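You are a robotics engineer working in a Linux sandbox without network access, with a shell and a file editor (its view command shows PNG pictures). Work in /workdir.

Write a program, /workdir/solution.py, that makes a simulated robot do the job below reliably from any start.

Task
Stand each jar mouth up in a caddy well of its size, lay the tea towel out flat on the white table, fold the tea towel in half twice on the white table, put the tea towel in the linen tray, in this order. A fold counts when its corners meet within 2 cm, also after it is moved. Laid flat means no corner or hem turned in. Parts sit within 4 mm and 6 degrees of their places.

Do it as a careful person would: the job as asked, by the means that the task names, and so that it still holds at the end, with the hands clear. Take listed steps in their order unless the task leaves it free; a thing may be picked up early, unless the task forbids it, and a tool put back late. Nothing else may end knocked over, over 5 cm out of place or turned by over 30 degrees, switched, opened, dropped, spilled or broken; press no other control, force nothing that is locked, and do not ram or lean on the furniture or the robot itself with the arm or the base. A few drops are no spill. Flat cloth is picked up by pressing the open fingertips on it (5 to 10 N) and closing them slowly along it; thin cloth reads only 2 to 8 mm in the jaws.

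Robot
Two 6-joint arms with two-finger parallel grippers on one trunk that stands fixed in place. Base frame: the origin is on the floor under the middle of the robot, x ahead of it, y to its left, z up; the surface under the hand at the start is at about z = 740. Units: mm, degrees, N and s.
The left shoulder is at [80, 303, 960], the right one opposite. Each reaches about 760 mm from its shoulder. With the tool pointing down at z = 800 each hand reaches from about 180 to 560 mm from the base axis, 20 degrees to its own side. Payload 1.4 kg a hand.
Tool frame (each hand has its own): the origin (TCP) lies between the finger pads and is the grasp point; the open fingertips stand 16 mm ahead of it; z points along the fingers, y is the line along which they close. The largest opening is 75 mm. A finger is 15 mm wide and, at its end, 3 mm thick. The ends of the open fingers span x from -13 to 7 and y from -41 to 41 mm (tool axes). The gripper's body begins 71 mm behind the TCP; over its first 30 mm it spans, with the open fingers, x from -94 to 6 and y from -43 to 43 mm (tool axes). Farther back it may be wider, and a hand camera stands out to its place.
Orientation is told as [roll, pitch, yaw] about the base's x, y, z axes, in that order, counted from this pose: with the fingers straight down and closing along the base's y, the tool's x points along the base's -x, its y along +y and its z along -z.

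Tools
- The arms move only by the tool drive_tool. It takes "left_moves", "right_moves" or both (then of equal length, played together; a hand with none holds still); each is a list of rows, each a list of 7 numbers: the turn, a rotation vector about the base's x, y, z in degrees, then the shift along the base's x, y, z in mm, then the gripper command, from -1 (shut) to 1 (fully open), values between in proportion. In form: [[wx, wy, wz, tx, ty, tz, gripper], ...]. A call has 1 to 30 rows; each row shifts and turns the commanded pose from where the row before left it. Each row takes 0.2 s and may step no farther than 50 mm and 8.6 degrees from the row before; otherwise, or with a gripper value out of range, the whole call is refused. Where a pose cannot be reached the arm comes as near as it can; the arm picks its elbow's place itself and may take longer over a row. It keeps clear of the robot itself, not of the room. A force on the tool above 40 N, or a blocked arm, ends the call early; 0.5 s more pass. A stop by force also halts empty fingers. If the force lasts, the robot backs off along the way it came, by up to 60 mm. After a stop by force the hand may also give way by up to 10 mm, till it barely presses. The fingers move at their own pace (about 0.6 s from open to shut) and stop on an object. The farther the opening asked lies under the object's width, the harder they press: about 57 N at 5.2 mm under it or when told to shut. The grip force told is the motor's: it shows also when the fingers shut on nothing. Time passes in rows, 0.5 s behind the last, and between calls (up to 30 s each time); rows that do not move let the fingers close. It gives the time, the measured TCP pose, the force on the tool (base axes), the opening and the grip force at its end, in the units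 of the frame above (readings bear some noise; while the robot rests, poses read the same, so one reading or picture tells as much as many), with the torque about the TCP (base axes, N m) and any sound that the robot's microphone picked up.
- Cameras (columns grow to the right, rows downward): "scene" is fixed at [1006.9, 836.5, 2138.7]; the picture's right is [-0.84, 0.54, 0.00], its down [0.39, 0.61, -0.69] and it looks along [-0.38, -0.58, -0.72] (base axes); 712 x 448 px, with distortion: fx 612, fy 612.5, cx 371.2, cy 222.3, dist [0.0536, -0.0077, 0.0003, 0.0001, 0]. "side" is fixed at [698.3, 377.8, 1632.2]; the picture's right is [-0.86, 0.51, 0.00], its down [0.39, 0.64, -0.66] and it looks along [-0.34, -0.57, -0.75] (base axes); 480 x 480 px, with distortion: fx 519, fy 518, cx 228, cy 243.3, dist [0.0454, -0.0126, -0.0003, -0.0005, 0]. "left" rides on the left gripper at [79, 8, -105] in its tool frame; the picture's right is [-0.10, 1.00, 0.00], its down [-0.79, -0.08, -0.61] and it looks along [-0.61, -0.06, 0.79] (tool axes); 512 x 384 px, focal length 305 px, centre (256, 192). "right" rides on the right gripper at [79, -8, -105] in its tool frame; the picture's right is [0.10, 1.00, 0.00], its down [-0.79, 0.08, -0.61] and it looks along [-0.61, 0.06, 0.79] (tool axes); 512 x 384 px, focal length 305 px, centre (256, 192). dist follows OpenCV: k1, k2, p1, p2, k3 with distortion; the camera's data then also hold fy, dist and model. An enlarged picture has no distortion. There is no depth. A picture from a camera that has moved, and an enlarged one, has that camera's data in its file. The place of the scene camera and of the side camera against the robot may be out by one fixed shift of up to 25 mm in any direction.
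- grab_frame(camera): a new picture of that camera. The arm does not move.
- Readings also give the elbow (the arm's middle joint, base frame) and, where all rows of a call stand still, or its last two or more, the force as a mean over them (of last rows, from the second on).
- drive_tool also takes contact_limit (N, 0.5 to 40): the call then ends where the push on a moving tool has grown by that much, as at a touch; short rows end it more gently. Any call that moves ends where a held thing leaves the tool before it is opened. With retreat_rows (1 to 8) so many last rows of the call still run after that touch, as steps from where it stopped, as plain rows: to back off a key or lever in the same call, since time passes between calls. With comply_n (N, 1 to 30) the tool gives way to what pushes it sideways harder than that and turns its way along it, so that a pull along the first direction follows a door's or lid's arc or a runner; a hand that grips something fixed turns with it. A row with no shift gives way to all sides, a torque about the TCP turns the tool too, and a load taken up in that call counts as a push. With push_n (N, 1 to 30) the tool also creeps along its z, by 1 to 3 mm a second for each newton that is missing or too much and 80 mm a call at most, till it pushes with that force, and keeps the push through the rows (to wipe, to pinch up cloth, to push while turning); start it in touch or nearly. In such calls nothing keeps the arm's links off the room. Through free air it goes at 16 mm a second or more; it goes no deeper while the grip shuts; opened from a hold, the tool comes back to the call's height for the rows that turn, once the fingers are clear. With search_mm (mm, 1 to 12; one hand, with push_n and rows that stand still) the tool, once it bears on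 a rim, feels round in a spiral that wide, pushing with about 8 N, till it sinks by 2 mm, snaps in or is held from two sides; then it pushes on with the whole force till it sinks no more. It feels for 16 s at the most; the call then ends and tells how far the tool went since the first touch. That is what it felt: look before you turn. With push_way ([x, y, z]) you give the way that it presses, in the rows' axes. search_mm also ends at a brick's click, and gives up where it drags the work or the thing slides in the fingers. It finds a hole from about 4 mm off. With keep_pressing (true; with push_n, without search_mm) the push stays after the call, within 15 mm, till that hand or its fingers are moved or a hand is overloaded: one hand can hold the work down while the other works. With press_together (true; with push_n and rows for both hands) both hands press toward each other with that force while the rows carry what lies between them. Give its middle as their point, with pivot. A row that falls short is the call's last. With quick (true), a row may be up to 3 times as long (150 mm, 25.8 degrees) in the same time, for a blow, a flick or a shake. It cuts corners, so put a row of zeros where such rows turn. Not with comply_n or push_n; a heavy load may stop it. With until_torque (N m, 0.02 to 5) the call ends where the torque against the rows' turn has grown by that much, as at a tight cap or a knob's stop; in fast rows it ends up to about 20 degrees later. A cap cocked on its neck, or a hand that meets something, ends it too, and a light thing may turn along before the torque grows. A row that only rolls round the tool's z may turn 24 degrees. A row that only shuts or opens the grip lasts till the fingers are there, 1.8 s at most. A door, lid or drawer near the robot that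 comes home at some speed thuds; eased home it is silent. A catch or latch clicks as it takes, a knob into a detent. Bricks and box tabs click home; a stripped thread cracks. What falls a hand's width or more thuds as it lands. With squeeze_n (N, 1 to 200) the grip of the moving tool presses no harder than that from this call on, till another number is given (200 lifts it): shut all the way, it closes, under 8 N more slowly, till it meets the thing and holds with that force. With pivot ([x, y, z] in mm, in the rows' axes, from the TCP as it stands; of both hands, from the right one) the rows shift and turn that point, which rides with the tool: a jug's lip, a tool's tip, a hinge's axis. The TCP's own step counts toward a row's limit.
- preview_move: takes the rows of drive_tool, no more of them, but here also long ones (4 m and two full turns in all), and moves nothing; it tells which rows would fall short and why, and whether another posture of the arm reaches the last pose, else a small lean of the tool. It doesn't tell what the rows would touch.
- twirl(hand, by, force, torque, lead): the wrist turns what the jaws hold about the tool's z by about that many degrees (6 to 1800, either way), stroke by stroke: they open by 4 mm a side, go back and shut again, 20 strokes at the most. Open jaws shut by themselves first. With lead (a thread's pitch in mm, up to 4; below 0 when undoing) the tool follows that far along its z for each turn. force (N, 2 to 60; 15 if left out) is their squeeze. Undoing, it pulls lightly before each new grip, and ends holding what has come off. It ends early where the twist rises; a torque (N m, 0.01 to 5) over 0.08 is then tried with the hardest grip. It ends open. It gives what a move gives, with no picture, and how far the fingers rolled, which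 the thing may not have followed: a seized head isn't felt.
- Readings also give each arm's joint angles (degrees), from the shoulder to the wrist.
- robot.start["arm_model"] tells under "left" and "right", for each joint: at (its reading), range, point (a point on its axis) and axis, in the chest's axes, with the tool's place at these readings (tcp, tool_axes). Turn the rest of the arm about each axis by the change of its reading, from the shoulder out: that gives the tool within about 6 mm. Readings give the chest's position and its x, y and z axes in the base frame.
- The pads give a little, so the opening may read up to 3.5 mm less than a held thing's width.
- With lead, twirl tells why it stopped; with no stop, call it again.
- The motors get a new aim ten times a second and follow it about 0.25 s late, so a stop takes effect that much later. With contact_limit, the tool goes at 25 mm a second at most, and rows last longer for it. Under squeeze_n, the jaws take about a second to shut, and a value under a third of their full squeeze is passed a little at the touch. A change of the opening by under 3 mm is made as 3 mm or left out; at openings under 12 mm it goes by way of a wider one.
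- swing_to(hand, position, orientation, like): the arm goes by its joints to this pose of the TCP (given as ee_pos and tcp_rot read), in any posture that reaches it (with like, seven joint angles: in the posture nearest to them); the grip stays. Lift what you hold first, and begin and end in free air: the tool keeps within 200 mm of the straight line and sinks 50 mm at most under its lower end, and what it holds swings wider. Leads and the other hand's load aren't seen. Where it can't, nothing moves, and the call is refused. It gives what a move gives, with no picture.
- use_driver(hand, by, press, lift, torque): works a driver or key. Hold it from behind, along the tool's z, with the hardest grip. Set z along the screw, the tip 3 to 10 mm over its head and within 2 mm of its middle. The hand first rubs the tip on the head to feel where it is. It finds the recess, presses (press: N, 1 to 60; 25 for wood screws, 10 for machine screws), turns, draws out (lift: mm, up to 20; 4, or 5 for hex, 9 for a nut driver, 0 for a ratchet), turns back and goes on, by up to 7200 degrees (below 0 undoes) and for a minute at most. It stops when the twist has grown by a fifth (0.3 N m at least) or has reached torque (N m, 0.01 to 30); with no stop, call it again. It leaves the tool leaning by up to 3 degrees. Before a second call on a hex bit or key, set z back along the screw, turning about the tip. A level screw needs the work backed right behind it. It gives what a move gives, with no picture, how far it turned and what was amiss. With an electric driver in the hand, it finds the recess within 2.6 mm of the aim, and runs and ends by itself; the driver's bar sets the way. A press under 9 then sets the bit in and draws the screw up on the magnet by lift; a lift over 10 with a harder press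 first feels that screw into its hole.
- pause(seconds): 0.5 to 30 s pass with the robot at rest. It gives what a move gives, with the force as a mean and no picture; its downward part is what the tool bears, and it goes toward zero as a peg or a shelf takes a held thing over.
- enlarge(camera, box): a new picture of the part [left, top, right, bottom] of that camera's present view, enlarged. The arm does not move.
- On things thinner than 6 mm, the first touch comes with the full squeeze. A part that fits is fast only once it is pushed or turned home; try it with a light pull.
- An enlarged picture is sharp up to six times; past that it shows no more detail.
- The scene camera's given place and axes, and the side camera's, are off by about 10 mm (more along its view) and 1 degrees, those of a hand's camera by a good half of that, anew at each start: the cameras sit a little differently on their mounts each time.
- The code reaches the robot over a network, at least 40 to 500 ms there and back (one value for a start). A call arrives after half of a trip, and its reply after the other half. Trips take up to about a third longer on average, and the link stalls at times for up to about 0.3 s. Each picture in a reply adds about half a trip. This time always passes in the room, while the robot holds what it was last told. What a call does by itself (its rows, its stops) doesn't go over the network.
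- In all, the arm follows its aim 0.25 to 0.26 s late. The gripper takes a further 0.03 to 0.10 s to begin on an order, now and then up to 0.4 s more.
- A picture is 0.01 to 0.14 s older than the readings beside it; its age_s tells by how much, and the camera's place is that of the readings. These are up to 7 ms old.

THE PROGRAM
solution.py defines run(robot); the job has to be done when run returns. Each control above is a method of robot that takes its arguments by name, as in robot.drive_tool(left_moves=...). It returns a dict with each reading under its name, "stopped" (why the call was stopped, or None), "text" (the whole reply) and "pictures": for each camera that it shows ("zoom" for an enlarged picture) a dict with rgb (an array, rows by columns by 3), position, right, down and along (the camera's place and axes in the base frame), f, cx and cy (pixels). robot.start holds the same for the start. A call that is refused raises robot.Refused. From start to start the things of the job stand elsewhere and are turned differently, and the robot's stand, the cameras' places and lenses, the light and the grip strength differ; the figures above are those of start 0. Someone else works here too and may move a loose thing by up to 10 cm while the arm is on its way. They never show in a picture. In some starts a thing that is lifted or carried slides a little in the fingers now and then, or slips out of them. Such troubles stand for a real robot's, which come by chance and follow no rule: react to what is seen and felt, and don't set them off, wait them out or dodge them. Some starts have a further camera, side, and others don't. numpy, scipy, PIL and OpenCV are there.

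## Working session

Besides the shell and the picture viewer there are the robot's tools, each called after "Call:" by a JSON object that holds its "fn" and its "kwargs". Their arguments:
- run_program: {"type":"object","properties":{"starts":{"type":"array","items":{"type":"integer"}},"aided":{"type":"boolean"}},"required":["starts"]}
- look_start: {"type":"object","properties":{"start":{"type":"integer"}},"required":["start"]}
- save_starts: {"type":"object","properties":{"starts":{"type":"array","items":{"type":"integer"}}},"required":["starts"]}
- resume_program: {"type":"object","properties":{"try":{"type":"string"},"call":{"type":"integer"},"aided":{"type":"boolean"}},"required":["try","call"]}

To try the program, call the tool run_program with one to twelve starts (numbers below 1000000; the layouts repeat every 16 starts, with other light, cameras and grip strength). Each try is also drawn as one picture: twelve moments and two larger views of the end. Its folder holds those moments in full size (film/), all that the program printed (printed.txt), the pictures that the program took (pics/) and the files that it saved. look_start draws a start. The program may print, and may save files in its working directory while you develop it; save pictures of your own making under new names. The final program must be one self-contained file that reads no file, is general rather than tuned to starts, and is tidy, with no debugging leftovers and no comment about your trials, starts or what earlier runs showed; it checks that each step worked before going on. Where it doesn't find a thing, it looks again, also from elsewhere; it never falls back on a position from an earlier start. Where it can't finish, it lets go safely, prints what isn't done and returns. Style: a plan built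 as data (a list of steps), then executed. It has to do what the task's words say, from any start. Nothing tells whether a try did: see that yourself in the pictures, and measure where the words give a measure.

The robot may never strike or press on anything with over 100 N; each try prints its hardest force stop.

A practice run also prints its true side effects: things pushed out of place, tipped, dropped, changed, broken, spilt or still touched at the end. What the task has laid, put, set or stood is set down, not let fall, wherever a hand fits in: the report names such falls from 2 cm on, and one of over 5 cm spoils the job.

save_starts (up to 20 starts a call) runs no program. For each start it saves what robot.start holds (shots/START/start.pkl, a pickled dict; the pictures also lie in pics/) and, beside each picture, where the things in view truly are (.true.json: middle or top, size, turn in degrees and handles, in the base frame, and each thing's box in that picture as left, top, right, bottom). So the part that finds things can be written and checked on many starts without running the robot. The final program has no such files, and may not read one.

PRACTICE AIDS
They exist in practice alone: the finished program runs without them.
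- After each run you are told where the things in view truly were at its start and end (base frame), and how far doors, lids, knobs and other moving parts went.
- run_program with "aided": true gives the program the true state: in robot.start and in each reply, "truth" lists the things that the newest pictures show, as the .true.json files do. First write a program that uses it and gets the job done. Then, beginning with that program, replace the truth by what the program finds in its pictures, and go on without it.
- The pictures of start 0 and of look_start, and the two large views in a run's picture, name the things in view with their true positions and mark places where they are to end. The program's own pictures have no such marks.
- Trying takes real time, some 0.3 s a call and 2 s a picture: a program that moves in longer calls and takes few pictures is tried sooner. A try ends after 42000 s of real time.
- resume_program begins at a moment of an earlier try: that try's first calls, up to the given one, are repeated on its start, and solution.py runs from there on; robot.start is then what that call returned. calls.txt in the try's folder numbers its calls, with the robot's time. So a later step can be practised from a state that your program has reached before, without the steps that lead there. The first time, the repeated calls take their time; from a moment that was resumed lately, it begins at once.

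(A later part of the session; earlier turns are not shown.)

View /workdir/view/a.png

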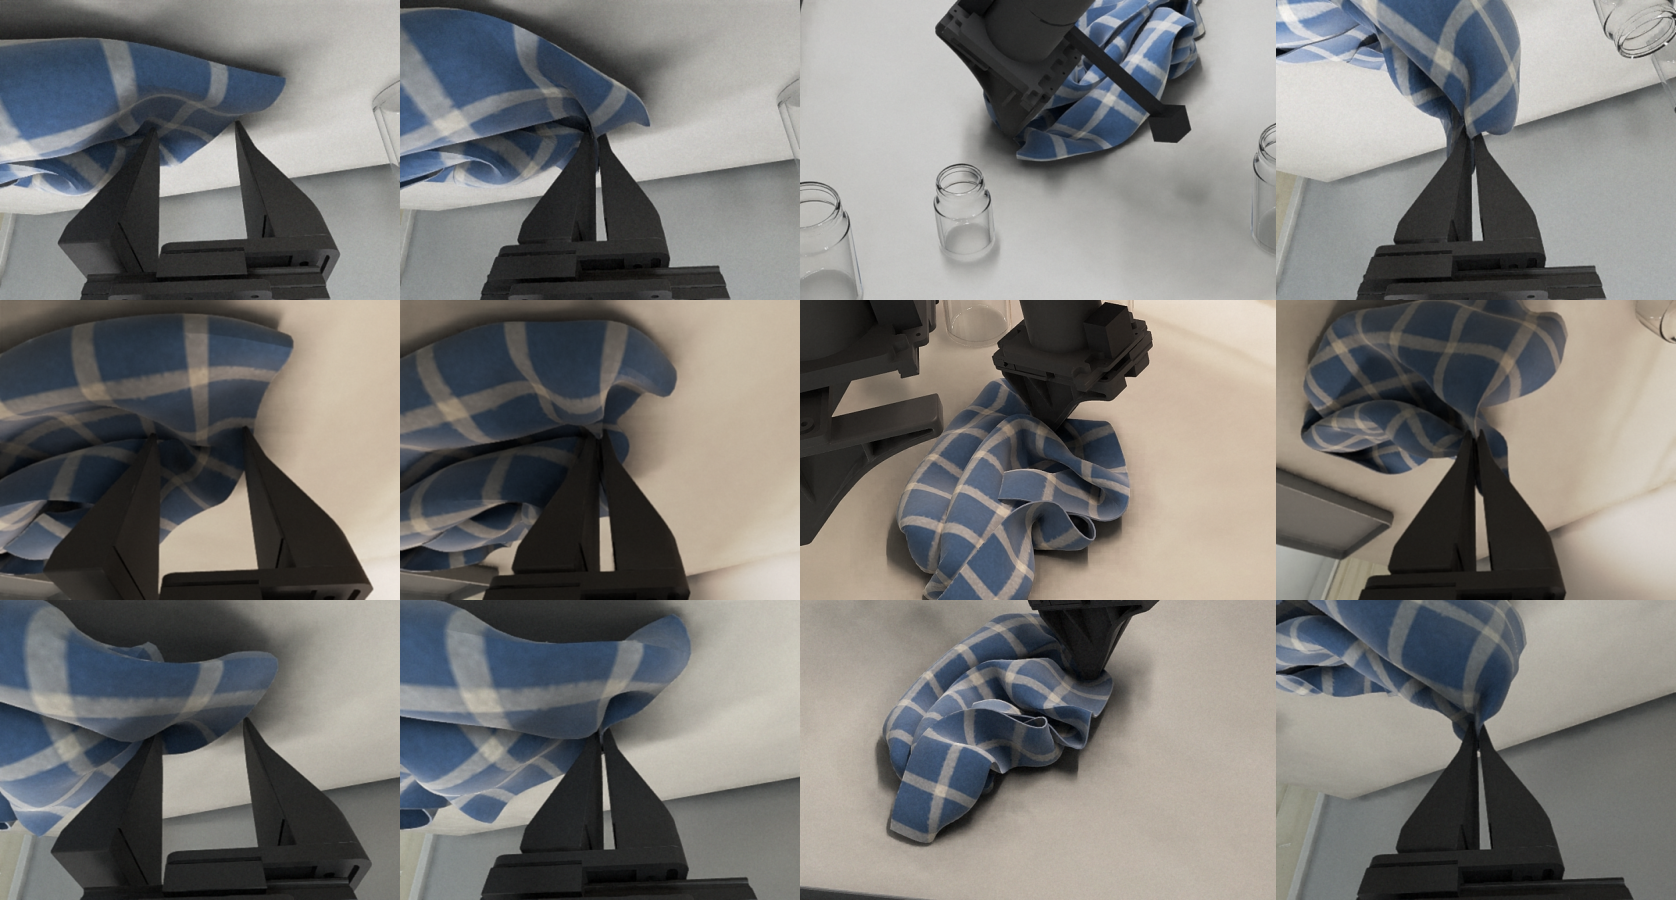

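```bash
cd /workdir
cd dev; python3 -c "
from xbot import *
for z in (745,800,900,1000,1100,1200,1300):
    o=[]
    for r in range(150,800,50):
        p=np.array([60+r,300,z]); ok=[l for l in range(-60,130,5) if ik('left',p-ori('left',p,l)[:,2]*16,ori('left',p,l)) is not None]
        o.append('%d:%s'%(r,'%d..%d'%(ok[0],ok[-1]) if ok else '-'))
    print(z,*o)
"
cd ..; cat > solution.py <<'E'
import sys; sys.path.insert(0,'/workdir/dev')
from xbot import *
import traceback
OFF={10:[-2.07,0.68,0.01,2.35,-2.77,5.52],2:[0.68,0.11,0.16,0.85,1.3,-3.11],8:[1.93,-0.83,1.4,1.59,2.3,-6.43]}
def feas(h,P,want,**k):
    P=np.array(P,float)
    l=min([l for l in range(-40,130,5) if all(ik(h,P,ori(h,P,l+d,**k)) is not None for d in(-7,0,7))],key=lambda l:abs(l-want))
    return P,ori(h,P,l,**k)
def cloth(b):
    h='left'; b.off[h]=np.radians(OFF[startno()])
    c=b.corners(); print(c)
    p={2:[565,95],8:[398,18],10:[535,50]}[startno()]
    R=feas(h,[*p,860],0)[1]
    tip=lambda z:(np.r_[p[:2],z]-R[:,2]*16,R)
    b.move({'right':fk('right',np.radians([0,-10,110,70,0,0]))},joint=True)
    b.go({h:tip(850)},joint=True,grip={h:0.3}); b.pic(h)
    b.go({h:tip(770)}); b.pic(h)
    b.go({h:tip(725)},step=15); P,Q=b.true(h); print('   tip',P+Q[:,2]*16)
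    b.pic(h)
    b.jaws({h:-1},n=1); b.pic(h)
    b.go({h:feas(h,[500,-40,1200],20)},joint=True,step=30); b.pic(h); b.pic('scene'); b.pic('side'); print(b.corners())
    b.move({'right':fk('right',np.radians([30,-50,130,30,0,0]))},joint=True); b.pic('right'); print(b.corners())
    b.go({h:feas(h,[480,-200,1100],20)},joint=True,step=40)
    b.go({h:feas(h,[480,-100,880],20)},joint=True,step=40)
    b.go({h:feas(h,[480,70,790],20)},joint=True,step=40); b.pic('right');b.pic('scene'); print(b.corners())
def run(robot):
    b=Bot(robot)
    try: cloth(b)
    except Exception: print(traceback.format_exc())
    finally: b.save()
E
```

```text
745 150:-60..20 200:-60..30 250:-45..40 300:-35..55 350:-25..60 400:-20..65 450:-5..70 500:5..75 550:15..80 600:25..90 650:40..95 700:50..110 750:70..95
800 150:-60..30 200:-55..35 250:-40..45 300:-35..55 350:-25..65 400:-15..70 450:-5..75 500:5..80 550:15..85 600:30..90 650:40..100 700:50..120 750:70..105
900 150:-45..50 200:-35..60 250:-25..65 300:-20..70 350:-10..80 400:-5..85 450:5..85 500:15..90 550:25..95 600:35..100 650:45..105 700:55..115 750:70..120
1000 150:0..65 200:-5..70 250:0..85 300:0..90 350:5..95 400:10..100 450:15..100 500:25..100 550:35..105 600:45..110 650:55..115 700:65..125 750:75..125
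1100 150:30..65 200:25..90 250:25..110 300:20..110 350:25..115 400:25..115 450:35..110 500:40..115 550:50..115 600:55..120 650:65..125 700:75..125 750:90..125
1200 150:55..65 200:50..110 250:45..125 300:45..125 350:45..125 400:45..125 450:50..125 500:55..125 550:65..125 600:70..125 650:80..125 700:90..125 750:110..125
1300 150:- 200:65..125 250:65..125 300:65..125 350:65..125 400:65..125 450:70..125 500:75..125 550:80..125 600:90..125 650:100..125 700:110..125 750:-
```

Call:
{"fn": "run_program", "kwargs": {"starts": [2,8,10], "aided": true}}

```text
start 2: the program ran to its end; ended at 36 s after 20 calls; force stops 0; side effects: wj towel is still touched; picture: runs/005_start2/film.png
truly, at the start (base frame, mm): jar caddy middle [388.0, 342.0, 757.0], turned 92.0 degrees; small washed jar middle [615.0, 170.0, 773.0], turned -111.0 degrees; small washed jar middle [284.0, 156.0, 773.0], turned 18.0 degrees; large washed jar middle [714.0, 223.0, 787.0], turned -6.0 degrees; large washed jar middle [373.0, 167.0, 787.0], turned 144.0 degrees; tea towel middle [504.0, -32.0, 761.0], its own corners [[509.0, 8.0, 741.0], [428.0, -138.0, 760.0], [465.0, -54.0, 798.0], [590.0, 75.0, 741.0]], 24% lying open; white table top [492.0, -35.0, 740.0], turned 90.0 degrees; tray top [392.0, -355.0, 744.0], turned -90.0 degrees; linen tray middle [392.0, -355.0, 752.0], turned -90.0 degrees
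truly, at the end (base frame, mm): jar caddy middle [388.0, 342.0, 757.0], turned 92.0 degrees; small washed jar middle [615.0, 170.0, 773.0], turned -111.0 degrees; small washed jar middle [284.0, 156.0, 773.0], turned 18.0 degrees; large washed jar middle [714.0, 223.0, 787.0], turned -6.0 degrees; large washed jar middle [373.0, 167.0, 787.0], turned 144.0 degrees; tea towel middle [490.0, -71.0, 756.0], its own corners [[456.0, -108.0, 754.0], [528.0, -26.0, 741.0], [498.0, -194.0, 741.0], [486.0, 62.0, 741.0]], 34% lying open; white table top [492.0, -35.0, 740.0], turned 90.0 degrees; tray top [392.0, -355.0, 744.0], turned -90.0 degrees; linen tray middle [392.0, -355.0, 752.0], turned -90.0 degrees; pipe lamp leaflet middle [487.0, -250.0, 543.0], turned -90.0 degrees

start 8: the program ran to its end; ended at 25 s after 20 calls; force stops 0; side effects: wj towel is still touched; picture: runs/005_start8/film.png
truly, at the start (base frame, mm): jar caddy middle [425.0, 351.0, 757.0], turned -107.0 degrees; small washed jar middle [497.0, 137.0, 773.0], turned -172.0 degrees; small washed jar middle [636.0, 160.0, 773.0], turned 138.0 degrees; large washed jar middle [287.0, 123.0, 787.0], turned -147.0 degrees; large washed jar middle [386.0, 136.0, 787.0], turned 37.0 degrees; tea towel middle [384.0, -96.0, 760.0], its own corners [[383.0, -91.0, 741.0], [334.0, -211.0, 765.0], [375.0, -130.0, 787.0], [427.0, 15.0, 743.0]], 25% lying open; white table top [492.0, -85.0, 740.0], turned 90.0 degrees; tray top [392.0, -405.0, 744.0], turned -90.0 degrees; linen tray middle [392.0, -405.0, 752.0], turned -90.0 degrees
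truly, at the end (base frame, mm): jar caddy middle [425.0, 351.0, 757.0], turned -107.0 degrees; small washed jar middle [497.0, 137.0, 773.0], turned -172.0 degrees; small washed jar middle [636.0, 160.0, 773.0], turned 138.0 degrees; large washed jar middle [287.0, 123.0, 787.0], turned -147.0 degrees; large washed jar middle [386.0, 136.0, 787.0], turned 37.0 degrees; tea towel middle [496.0, -75.0, 754.0], its own corners [[496.0, -132.0, 741.0], [486.0, -259.0, 753.0], [513.0, -79.0, 741.0], [499.0, 48.0, 742.0]], 39% lying open; white table top [492.0, -85.0, 740.0], turned 90.0 degrees; tray top [392.0, -405.0, 744.0], turned -90.0 degrees

start 10: the program ran to its end; ended at 24 s after 20 calls; force stops 0; side effects: wj towel is still touched; picture: runs/005_start10/film.png
truly, at the start (base frame, mm): jar caddy middle [369.0, 406.0, 757.0], turned -54.0 degrees; small washed jar middle [363.0, 144.0, 773.0], turned 136.0 degrees; small washed jar middle [292.0, 236.0, 773.0], turned -9.0 degrees; large washed jar middle [615.0, 221.0, 787.0], turned -83.0 degrees; large washed jar middle [274.0, 146.0, 787.0], turned -16.0 degrees; tea towel middle [481.0, -52.0, 760.0], its own corners [[504.0, -45.0, 741.0], [428.0, -164.0, 746.0], [460.0, -77.0, 789.0], [547.0, 46.0, 742.0]], 22% lying open; white table top [492.0, -35.0, 740.0], turned 90.0 degrees; tray top [392.0, -355.0, 744.0], turned -90.0 degrees; linen tray middle [392.0, -355.0, 752.0], turned -90.0 degrees
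truly, at the end (base frame, mm): jar caddy middle [369.0, 406.0, 757.0], turned -54.0 degrees; small washed jar middle [363.0, 144.0, 773.0], turned 136.0 degrees; small washed jar middle [292.0, 236.0, 773.0], turned -9.0 degrees; large washed jar middle [615.0, 221.0, 787.0], turned -83.0 degrees; large washed jar middle [274.0, 146.0, 787.0], turned -16.0 degrees; tea towel middle [496.0, -85.0, 762.0], its own corners [[410.0, -140.0, 741.0], [543.0, -162.0, 741.0], [549.0, -96.0, 741.0], [551.0, 70.0, 741.0]], 28% lying open; white table top [492.0, -35.0, 740.0], turned 90.0 degrees; tray top [392.0, -355.0, 744.0], turned -90.0 degrees; pipe lamp leaflet middle [487.0, -250.0, 543.0], turned -90.0 degrees; linen tray middle [392.0, -355.0, 752.0], turned -90.0 degrees
```

```bash
cd /workdir
for s in 2 8 10; do tail -n +8 runs/005_start$s/out.txt | tr -d '\n' | sed 's/t[0-9]*\//\n&/g'; echo; done; cd runs; python3 /workdir/dev/mont.py 6 260 $(for s in 2 8 10; do ls 005_start$s/pics/*.png | grep -v 000_ | sed -n '3p;4p;5p;6p;7p;8p'; done)
```

```text
t11/36 left [563.2  95.4 742.4] -> [567.4, 88.6, 762.0] [-0.6, 0.0, 3.5] 49.0 0.1   tip [569.6  87.9 744.7]jaws t17 left [570.7, 87.7, 762.3] [-2.9, 0.0, 3.6] 3.1 7.6 None
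t22/173 left [ 500.5  -41.  1205.7] -> [502.2, -40.4, 1182.3] [-0.4, -0.1, -0.9] 2.9 7.1[[ 491.  -17.  880.] [ 581.  -20.  768.] [ 485.  -67.  911.] [ 538.  -41. 1152.]]
t27/209 right [ 284.7 -170.3 1107.8] -> [282.5, -170.4, 1108.5] [0.4, -0.4, 2.2] 74.9 0.3[[ 493.  -12.  882.] [ 579.  -32.  769.] [ 487.  -56.  912.] [ 539.  -41. 1153.]]
t30/222 left [ 479.7 -202.1 1105.9] -> [473.9, -196.7, 1094.2] [-3.4, 3.9, -2.7] 2.9 7.4
t32/235 left [ 482.5 -103.4  883.7] -> [481.3, -108.8, 889.8] [-3.1, 3.2, -0.5] 2.9 7.6
t34/250 left [484.5  68.  792.4] -> [478.2, 67.2, 781.0] [3.5, -1.8, -0.9] 2.9 8.0[[ 456. -108.  754.] [ 528.  -26.  741.] [ 498. -194.  741.] [ 486.   62.  741.]]

t8/32 left [404.5   7.9 739.6] -> [406.0, 3.7, 762.3] [-1.4, 0.1, 6.6] 49.0 0.1   tip [399.8  13.6 747.5]jaws t10 left [408.2, 3.1, 763.7] [0.0, -0.7, 10.0] 6.7 31.8 None
t15/124 left [ 500.5  -49.7 1209.9] -> [499.1, -52.4, 1181.2] [-0.5, -0.9, -1.2] 3.9 52.5[[ 521. -137.  928.] [ 544. -141.  823.] [ 487.  -22.  949.] [ 532.  -80. 1157.]]
t18/160 right [ 284.7 -170.3 1107.8] -> [281.5, -171.7, 1107.9] [1.0, -1.4, 1.2] 75.0 0.0[[ 519. -135.  929.] [ 541. -138.  823.] [ 487.  -17.  950.] [ 532.  -80. 1158.]]
t21/177 left [ 475.8 -211.5 1108.8] -> [474.2, -202.6, 1097.5] [-3.4, 5.1, -2.0] 3.6 52.9
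t23/204 left [ 482.2 -113.6  883.9] -> [484.2, -117.6, 891.0] [-4.6, 5.1, -1.1] 3.6 53.1
t25/221 left [489.   59.4 791.6] -> [487.4, 62.9, 778.6] [3.4, -2.3, -0.6] 3.6 53.0[[ 496. -132.  741.] [ 486. -259.  753.] [ 513.  -79.  741.] [ 499.   48.  742.]]

t8/30 left [543.3  53.9 748.9] -> [550.1, 53.6, 766.2] [1.2, -0.1, 0.9] 48.9 0.1   tip [542.2  49.4 742.2]jaws t10 left [551.6, 52.1, 765.1] [-0.6, 0.7, 2.5] 1.8 58.8 None
t14/104 left [ 505.5  -34.3 1215.9] -> [510.1, -35.8, 1195.1] [0.4, 0.4, -0.9] 1.8 59.2[[ 464.   16.  845.] [ 537.  -97.  761.] [ 563.    6.  912.] [ 586.  -51. 1097.]]
t17/133 right [ 284.7 -170.3 1107.8] -> [283.0, -171.6, 1109.5] [0.3, -1.2, 2.4] 75.0 0.1[[ 443.  -15.  846.] [ 524.  -99.  760.] [ 539.   11.  915.] [ 585.  -46. 1096.]]
t19/154 left [ 490.  -194.2 1117.1] -> [485.5, -187.5, 1105.2] [-2.7, 3.7, -2.6] 1.8 59.0
t21/170 left [ 493.4 -100.3  891.6] -> [492.4, -104.7, 898.3] [-4.3, 3.0, -1.0] 1.8 59.4
t23/193 left [493.2  69.  797.9] -> [490.3, 69.8, 785.1] [3.5, -1.4, -0.8] 1.8 59.7[[ 410. -140.  741.] [ 543. -162.  741.] [ 549.  -96.  741.] [ 551.   70.  741.]]
```

View /workdir/view/a.png

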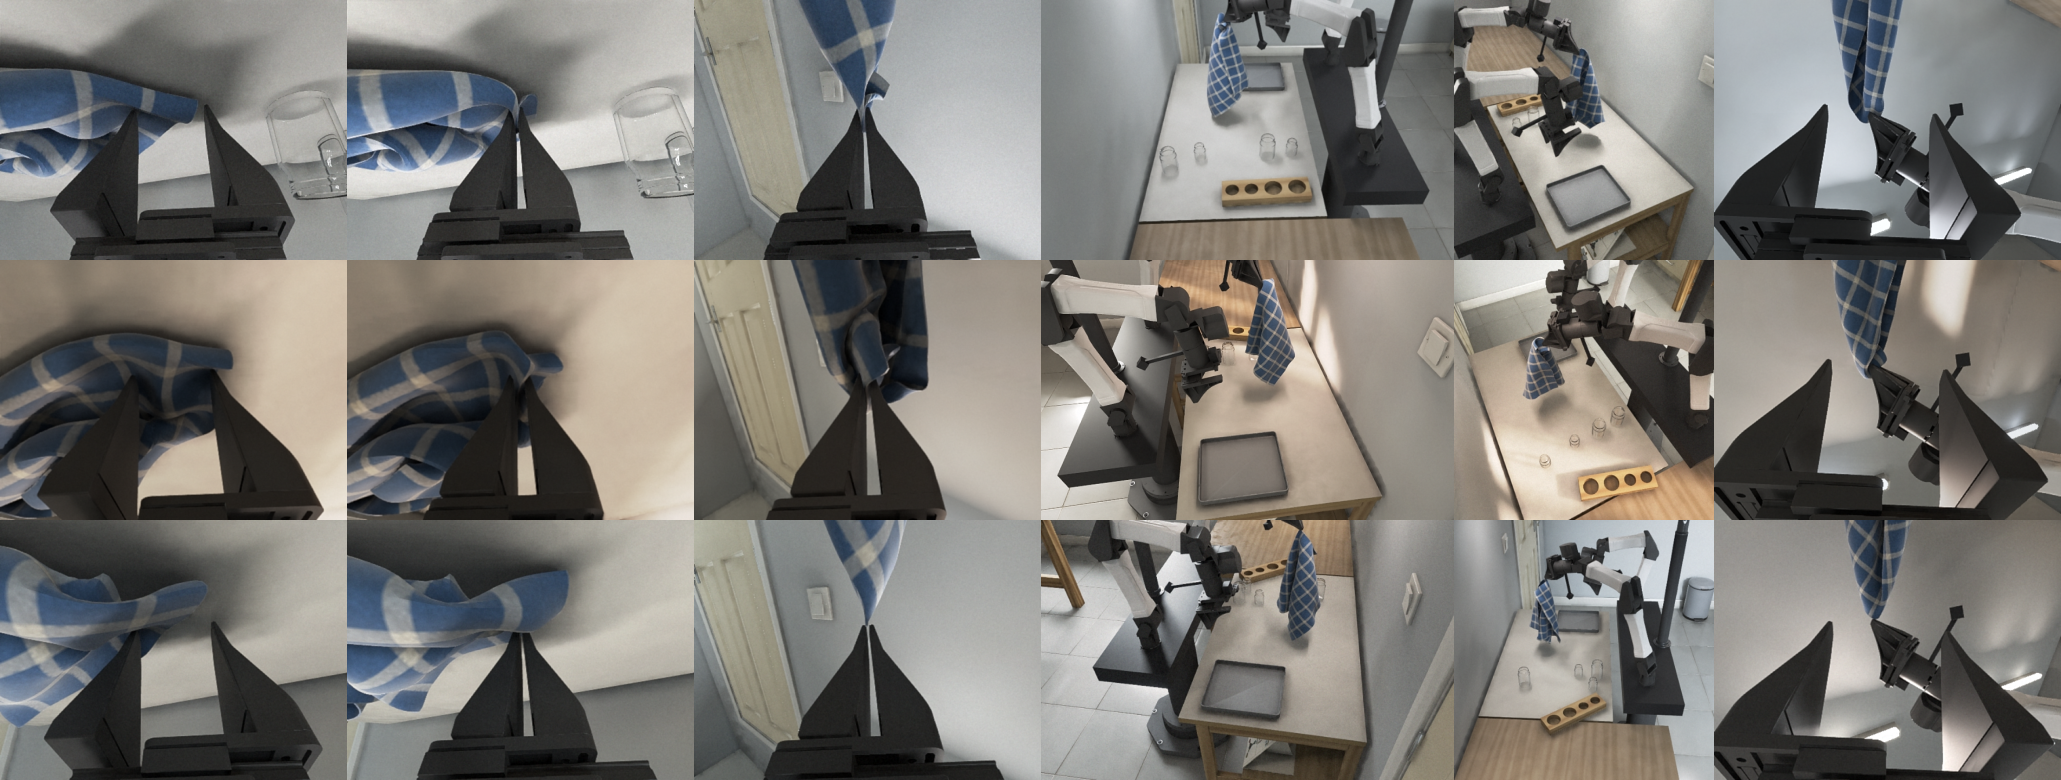

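```bash
cd /workdir
cd dev; cat > t4.py <<'E'
from vis0 import *
import glob
for d in sorted(glob.glob('../runs/00[345]_start*')):
    if d[-1] not in '8' or '003' not in d and '005' not in d: continue
    L=pickle.load(open(d+'/log.pkl','rb')); print(d); prev={}
    for i,(n,k,r) in enumerate(L):
        if n!='drive_tool' or (i+1<len(L) and L[i+1][0]=='drive_tool' and '003' in d): continue
        for h in BASE:
            if h+'_moves' in k:
                qc=ik(h,*k['cmd'][h]); q=ik(h,*pose(r,h)); J=jac(h,q); tau=J[:3].T@r[h+'_ft_force']/1000+J[3:].T@r[h+'_torque']
                if h in prev: print(h[0],np.degrees(q[1:3]).round(),'mv',np.degrees(qc-prev[h]).round(),'lag',np.degrees(qc-q).round(1),'tau',tau.round(2))
                prev[h]=qc
E
python3 t4.py | cut -c1-170
```

```text
../runs/003_start8
l [ 11. 104.] mv [ 1. 32. -7. -2. 20.  0.] lag [ 0.4  1.  -1.  -0.7  0.9  0.4] tau [-0.31  0.13  0.69  0.53  0.14 -0.12]
l [-28. 120.] mv [-44. -41.  18.  -1. -26.  85.] lag [-0.1 -0.3  0.8 -1.  -0.3  1. ] tau [-0.07 -0.31 -0.87 -0.39 -0.07  0.07]
l [ -6. 119.] mv [  41.   23.   -3.  -15.   39. -131.] lag [ 0.4  0.5 -0.8 -0.8  1.  -0.8] tau [-0.61  0.31  1.15  0.65 -0.02  0.13]
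l [35. 68.] mv [-26.  42. -51.  33. -17.  81.] lag [-0.2  1.  -0.7  0.6 -0.4  0.9] tau [ 0.25  0.37  1.21  0.99 -0.2  -0.07]
l [ -0. 102.] mv [-21. -38.  36. -13. -43.  13.] lag [-0.  -1.3  1.5 -1.6 -0.7  1.2] tau [-0.2  -0.31 -1.1  -0.58 -0.25  0.14]
l [35. 82.] mv [-13.  38. -22.   6.  -0. -74.] lag [-0.2  0.9 -0.9  0.8 -0.8 -0.8] tau [ 0.37  0.23  0.75  0.52 -0.02  0.1 ]
l [30. 90.] mv [-10.  -8.  10. -11. -10.  92.] lag [-0.3 -1.3  0.8 -0.9 -1.   0.9] tau [-0.43 -0.11 -0.87 -0.61 -0.01  0.1 ]
l [25. 93.] mv [ 46.  -5.   3.   4.  51. -23.] lag [ 0.3 -1.2  0.6  0.7  1.  -0.4] tau [-0.11 -0.44 -1.21 -0.84  0.05  0.1 ]
l [-10. 141.] mv [-33. -35.  49. -54. -44.  38.] lag [-0.4 -0.8  1.2 -1.8 -0.9  0.8] tau [-0.26  0.09 -0.57 -0.37  0.24  0.04]
l [ -9. 111.] mv [  48.    3.  -33.   56.   59. -163.] lag [ 0.3  0.7 -0.9  0.4  0.7 -1.1] tau [-0.48  0.03  0.67  0.41 -0.04  0.14]
l [-11. 128.] mv [-39.  -4.  19. -19. -46. 135.] lag [-0.2 -0.7  0.4 -0.5 -0.6  0.8] tau [-0.19 -0.08 -0.85 -0.61  0.03  0.11]
l [  1. 110.] mv [  26.   14.  -20.    6.   34. -121.] lag [ 0.5  0.9 -0.8  0.3  0.9 -0.8] tau [-0.62  0.34  1.28  0.82  0.05  0.17]
l [35. 92.] mv [-46.  34. -18.  13. -55. 154.] lag [-0.3  1.3 -1.   1.  -1.1  0.6] tau [ 0.69 -0.06  0.76  0.56  0.06 -0.22]
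l [  6. 111.] mv [ 10. -31.  21. -19.  14. -40.] lag [ 0.5 -1.   1.  -1.3  0.8 -0.7] tau [-0.87 -0.21 -1.2  -0.75  0.12  0.16]
l [ 9. 99.] mv [ 19.   5. -15.  22.  14.  35.] lag [ 0.6  1.3 -0.9  0.2  0.7  1.1] tau [ 0.15  0.48  1.1   0.55  0.13 -0.12]
l [19. 93.] mv [  -1.   10.   -6.  -15.   -0. -174.] lag [-0.4  1.2 -0.8 -1.2  0.2 -0.9] tau [-0.05  0.18  1.14  0.98 -0.04  0.22]
l [19. 92.] mv [ -2.  -1.   0.  16. -10.  81.] lag [-0.2 -0.3 -0.4  0.3 -0.7  0.9] tau [ 0.43  0.47  0.76  0.2  -0.04 -0.02]
l [14. 92.] mv [10. -6. -1. -4. 17.  1.] lag [ 0.6 -1.4 -0.7 -1.   1.   0.9] tau [-0.18  0.5   0.29 -0.11  0.11 -0.04]
l [ -4. 120.] mv [ 17. -18.  30. -28.  12. -23.] lag [ 0.6 -1.   0.7 -1.1  0.8 -0.6] tau [ 0.04 -0.42 -1.03 -0.54  0.   -0.05]
l [-10. 107.] mv [  1.  -5. -14.  26.   1. 132.] lag [ 0.5 -0.6 -0.9  0.4  0.7  0.8] tau [-0.15  0.53  0.68  0.16  0.09 -0.05]
r [13. 99.] mv [ 28.  34. -11.  -0. -10.  98.] lag [ 0.6  1.  -0.8 -1.  -0.8  1. ] tau [ 0.18  0.62  1.29  0.72  0.24 -0.16]
r [15. 91.] mv [ 82.   2.  -8. -34.  -8. -17.] lag [ 0.2  1.  -0.8 -1.5 -0.5 -0.6] tau [ 0.27  0.34  0.94  0.65 -0.07 -0.07]
r [-15. 117.] mv [ -35.  -32.   27.   29.   38. -136.] lag [-0.6 -0.5  0.3  1.2  0.9 -1. ] tau [ 0.13 -0.01 -0.31 -0.33 -0.09  0.02]
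r [ 11. 104.] mv [ 65.  28. -15. -39.  15. -37.] lag [-0.1  1.3 -1.2 -1.5  0.7 -1. ] tau [-0.74  0.24  0.99  0.6   0.18  0.14]
r [  2. 114.] mv [-92. -11.  12.  32. -21.  61.] lag [-0.3 -1.2  1.2  0.8 -0.5  0.7] tau [ 0.37 -0.04 -0.61 -0.57 -0.14  0.  ]
r [33. 63.] mv [ 71.  34. -54.  -8.   1. -62.] lag [-0.2  1.9 -2.7 -0.3  0.6 -1. ] tau [-0.64  0.67  1.43  1.12  0.13  0.25]
../runs/005_start8
l [52. 71.] mv [ -0.   5.   9. -14.  -0.  -0.] lag [-0.   0.8  0.9 -1.1 -0.4  0.3] tau [-0.03 -0.67 -0.5  -0.11  0.05 -0.03]
l [55. 73.] mv [ 0.  5.  2. -7.  0.  0.] lag [ 0.1  2.3  1.3 -2.9 -0.4  0.4] tau [-0.39 -2.55 -0.96  0.44  0.13 -0.02]
l [55. 73.] mv [0. 0. 0. 0. 0. 0.] lag [ 0.   2.3  1.6 -2.9 -0.2  0.4] tau [-0.21 -4.54 -2.44 -0.09 -0.06 -0.02]
l [19. 65.] mv [  2. -39. -12. -20.   0.  -0.] lag [ 0.6 -0.7 -2.3 -0.9  0.9 -0.1] tau [-0.52  0.79  0.64  0.34  0.12 -0.04]
r [-50. 129.] mv [ 30. -40.  20. -40.   0.   0.] lag [-0.1  0.3  0.6 -1.4 -0.1  0.1] tau [-0.41 -0.19 -0.46 -0.2   0.26 -0.08]
l [38. 58.] mv [-12.  20.  -7. -13.  -0.  -0.] lag [-0.2  1.2 -2.3 -1.4  0.5 -0. ] tau [ 0.48  0.51  1.46  1.17 -0.23  0.  ]
l [52. 55.] mv [ 6. 14. -0. 27.  0. -0.] lag [ 0.1  0.1  0.9  0.1 -0.2  0.2] tau [ 0.29  1.07  1.95  1.57 -0.08 -0.08]
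l [49. 81.] mv [15. -5. 26. -6.  0.  0.] lag [-0.4 -2.   0.9 -0.5 -0.3 -0.1] tau [-0.17 -0.44 -1.27 -0.94  0.03  0.01]
```

```bash
cd /workdir/dev
sed -e "s/^  for d in D: d\['q'\]=ik.*//" -e "s/for use in (.*):/for use in (['comp','back'],):/" t3.py > t3b.py && python3 t3b.py | cut -c1-330;  sed -e "s/for use in (.*):/for use in (['comp','back'],):/" t3.py > t3b.py && python3 t3b.py | cut -c1-330
cd ../runs; python3 /workdir/dev/mont.py 4 400 $(ls 003_start2/pics/*zoom.png | sed -n '5,10p') $(ls 003_start10/pics/*zoom.png | sed -n '6p;8p')
```

```text
../runs/003_start10 [  79.29    7.85 -104.8 ] [0.9  0.52 0.41] [-28.44 -31.37  91.74]
  med 0.34 rms 0.85 {'off': [-2.06, -0.17, 0.2, 2.33, -2.8, 5.33], 'mt': [-2.93, -0.27, 0.53], 'mr': [0.26, 0.11, 0.31], 'comp': [0.0, 0.05, 0.02, 0.47, 0.36, 0.0], 'back': [-0.21, -0.02, -0.06, -0.09, -0.07, -0.01]}
../runs/003_start2 [  79.6     7.6  -104.73] [0.67 0.33 0.36] [-28.45 -31.33  91.63]
  med 0.30 rms 0.70 {'off': [0.69, -0.69, 0.83, 0.29, 1.4, -2.68], 'mt': [4.28, 3.0, -7.34], 'mr': [0.33, -0.38, -0.4], 'comp': [-0.0, 0.02, 0.06, -0.12, -0.42, -0.0], 'back': [-0.17, -0.06, -0.33, -0.48, -0.13, 0.03]}
../runs/003_start8 [  78.96    8.05 -104.69] [0.67 0.85 0.31] [-28.46 -31.43  91.83]
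  med 0.36 rms 0.97 {'off': [2.06, -1.28, -0.58, 1.89, 2.38, -6.7], 'mt': [-0.13, -0.16, 8.16], 'mr': [0.28, -0.06, -0.31], 'comp': [-0.0, 0.06, 0.27, 0.55, 0.35, -0.0], 'back': [-0.21, -0.1, -0.06, -0.04, -0.05, 0.06]}
../runs/003_start10 [  79.29    7.85 -104.8 ] [0.9  0.52 0.41] [-28.44 -31.37  91.74]
  med 0.32 rms 0.84 {'off': [-2.18, -0.27, 0.28, 2.27, -2.77, 5.36], 'mt': [-3.17, -0.02, 0.54], 'mr': [0.3, 0.21, 0.29], 'comp': [0.0, 0.05, 0.02, 0.54, 0.51, 0.0], 'back': [-0.2, -0.03, -0.05, -0.1, -0.08, -0.07]}
../runs/003_start2 [  79.6     7.6  -104.73] [0.67 0.33 0.36] [-28.45 -31.33  91.63]
  med 0.29 rms 0.67 {'off': [0.42, -0.24, 1.02, 0.24, 1.36, -2.73], 'mt': [3.78, 3.13, -7.99], 'mr': [0.39, -0.17, -0.41], 'comp': [-0.0, 0.0, -0.02, 0.02, -0.24, -0.0], 'back': [-0.19, -0.07, -0.28, -0.39, -0.09, -0.04]}
../runs/003_start8 [  78.96    8.05 -104.69] [0.67 0.85 0.31] [-28.46 -31.43  91.83]
  med 0.34 rms 0.92 {'off': [2.0, -1.49, 0.13, 2.05, 2.29, -6.56], 'mt': [-0.94, 0.14, 8.44], 'mr': [0.32, 0.03, -0.33], 'comp': [0.0, 0.08, 0.13, 0.69, 0.81, -0.0], 'back': [-0.17, -0.08, -0.04, -0.07, -0.02, -0.03]}
```

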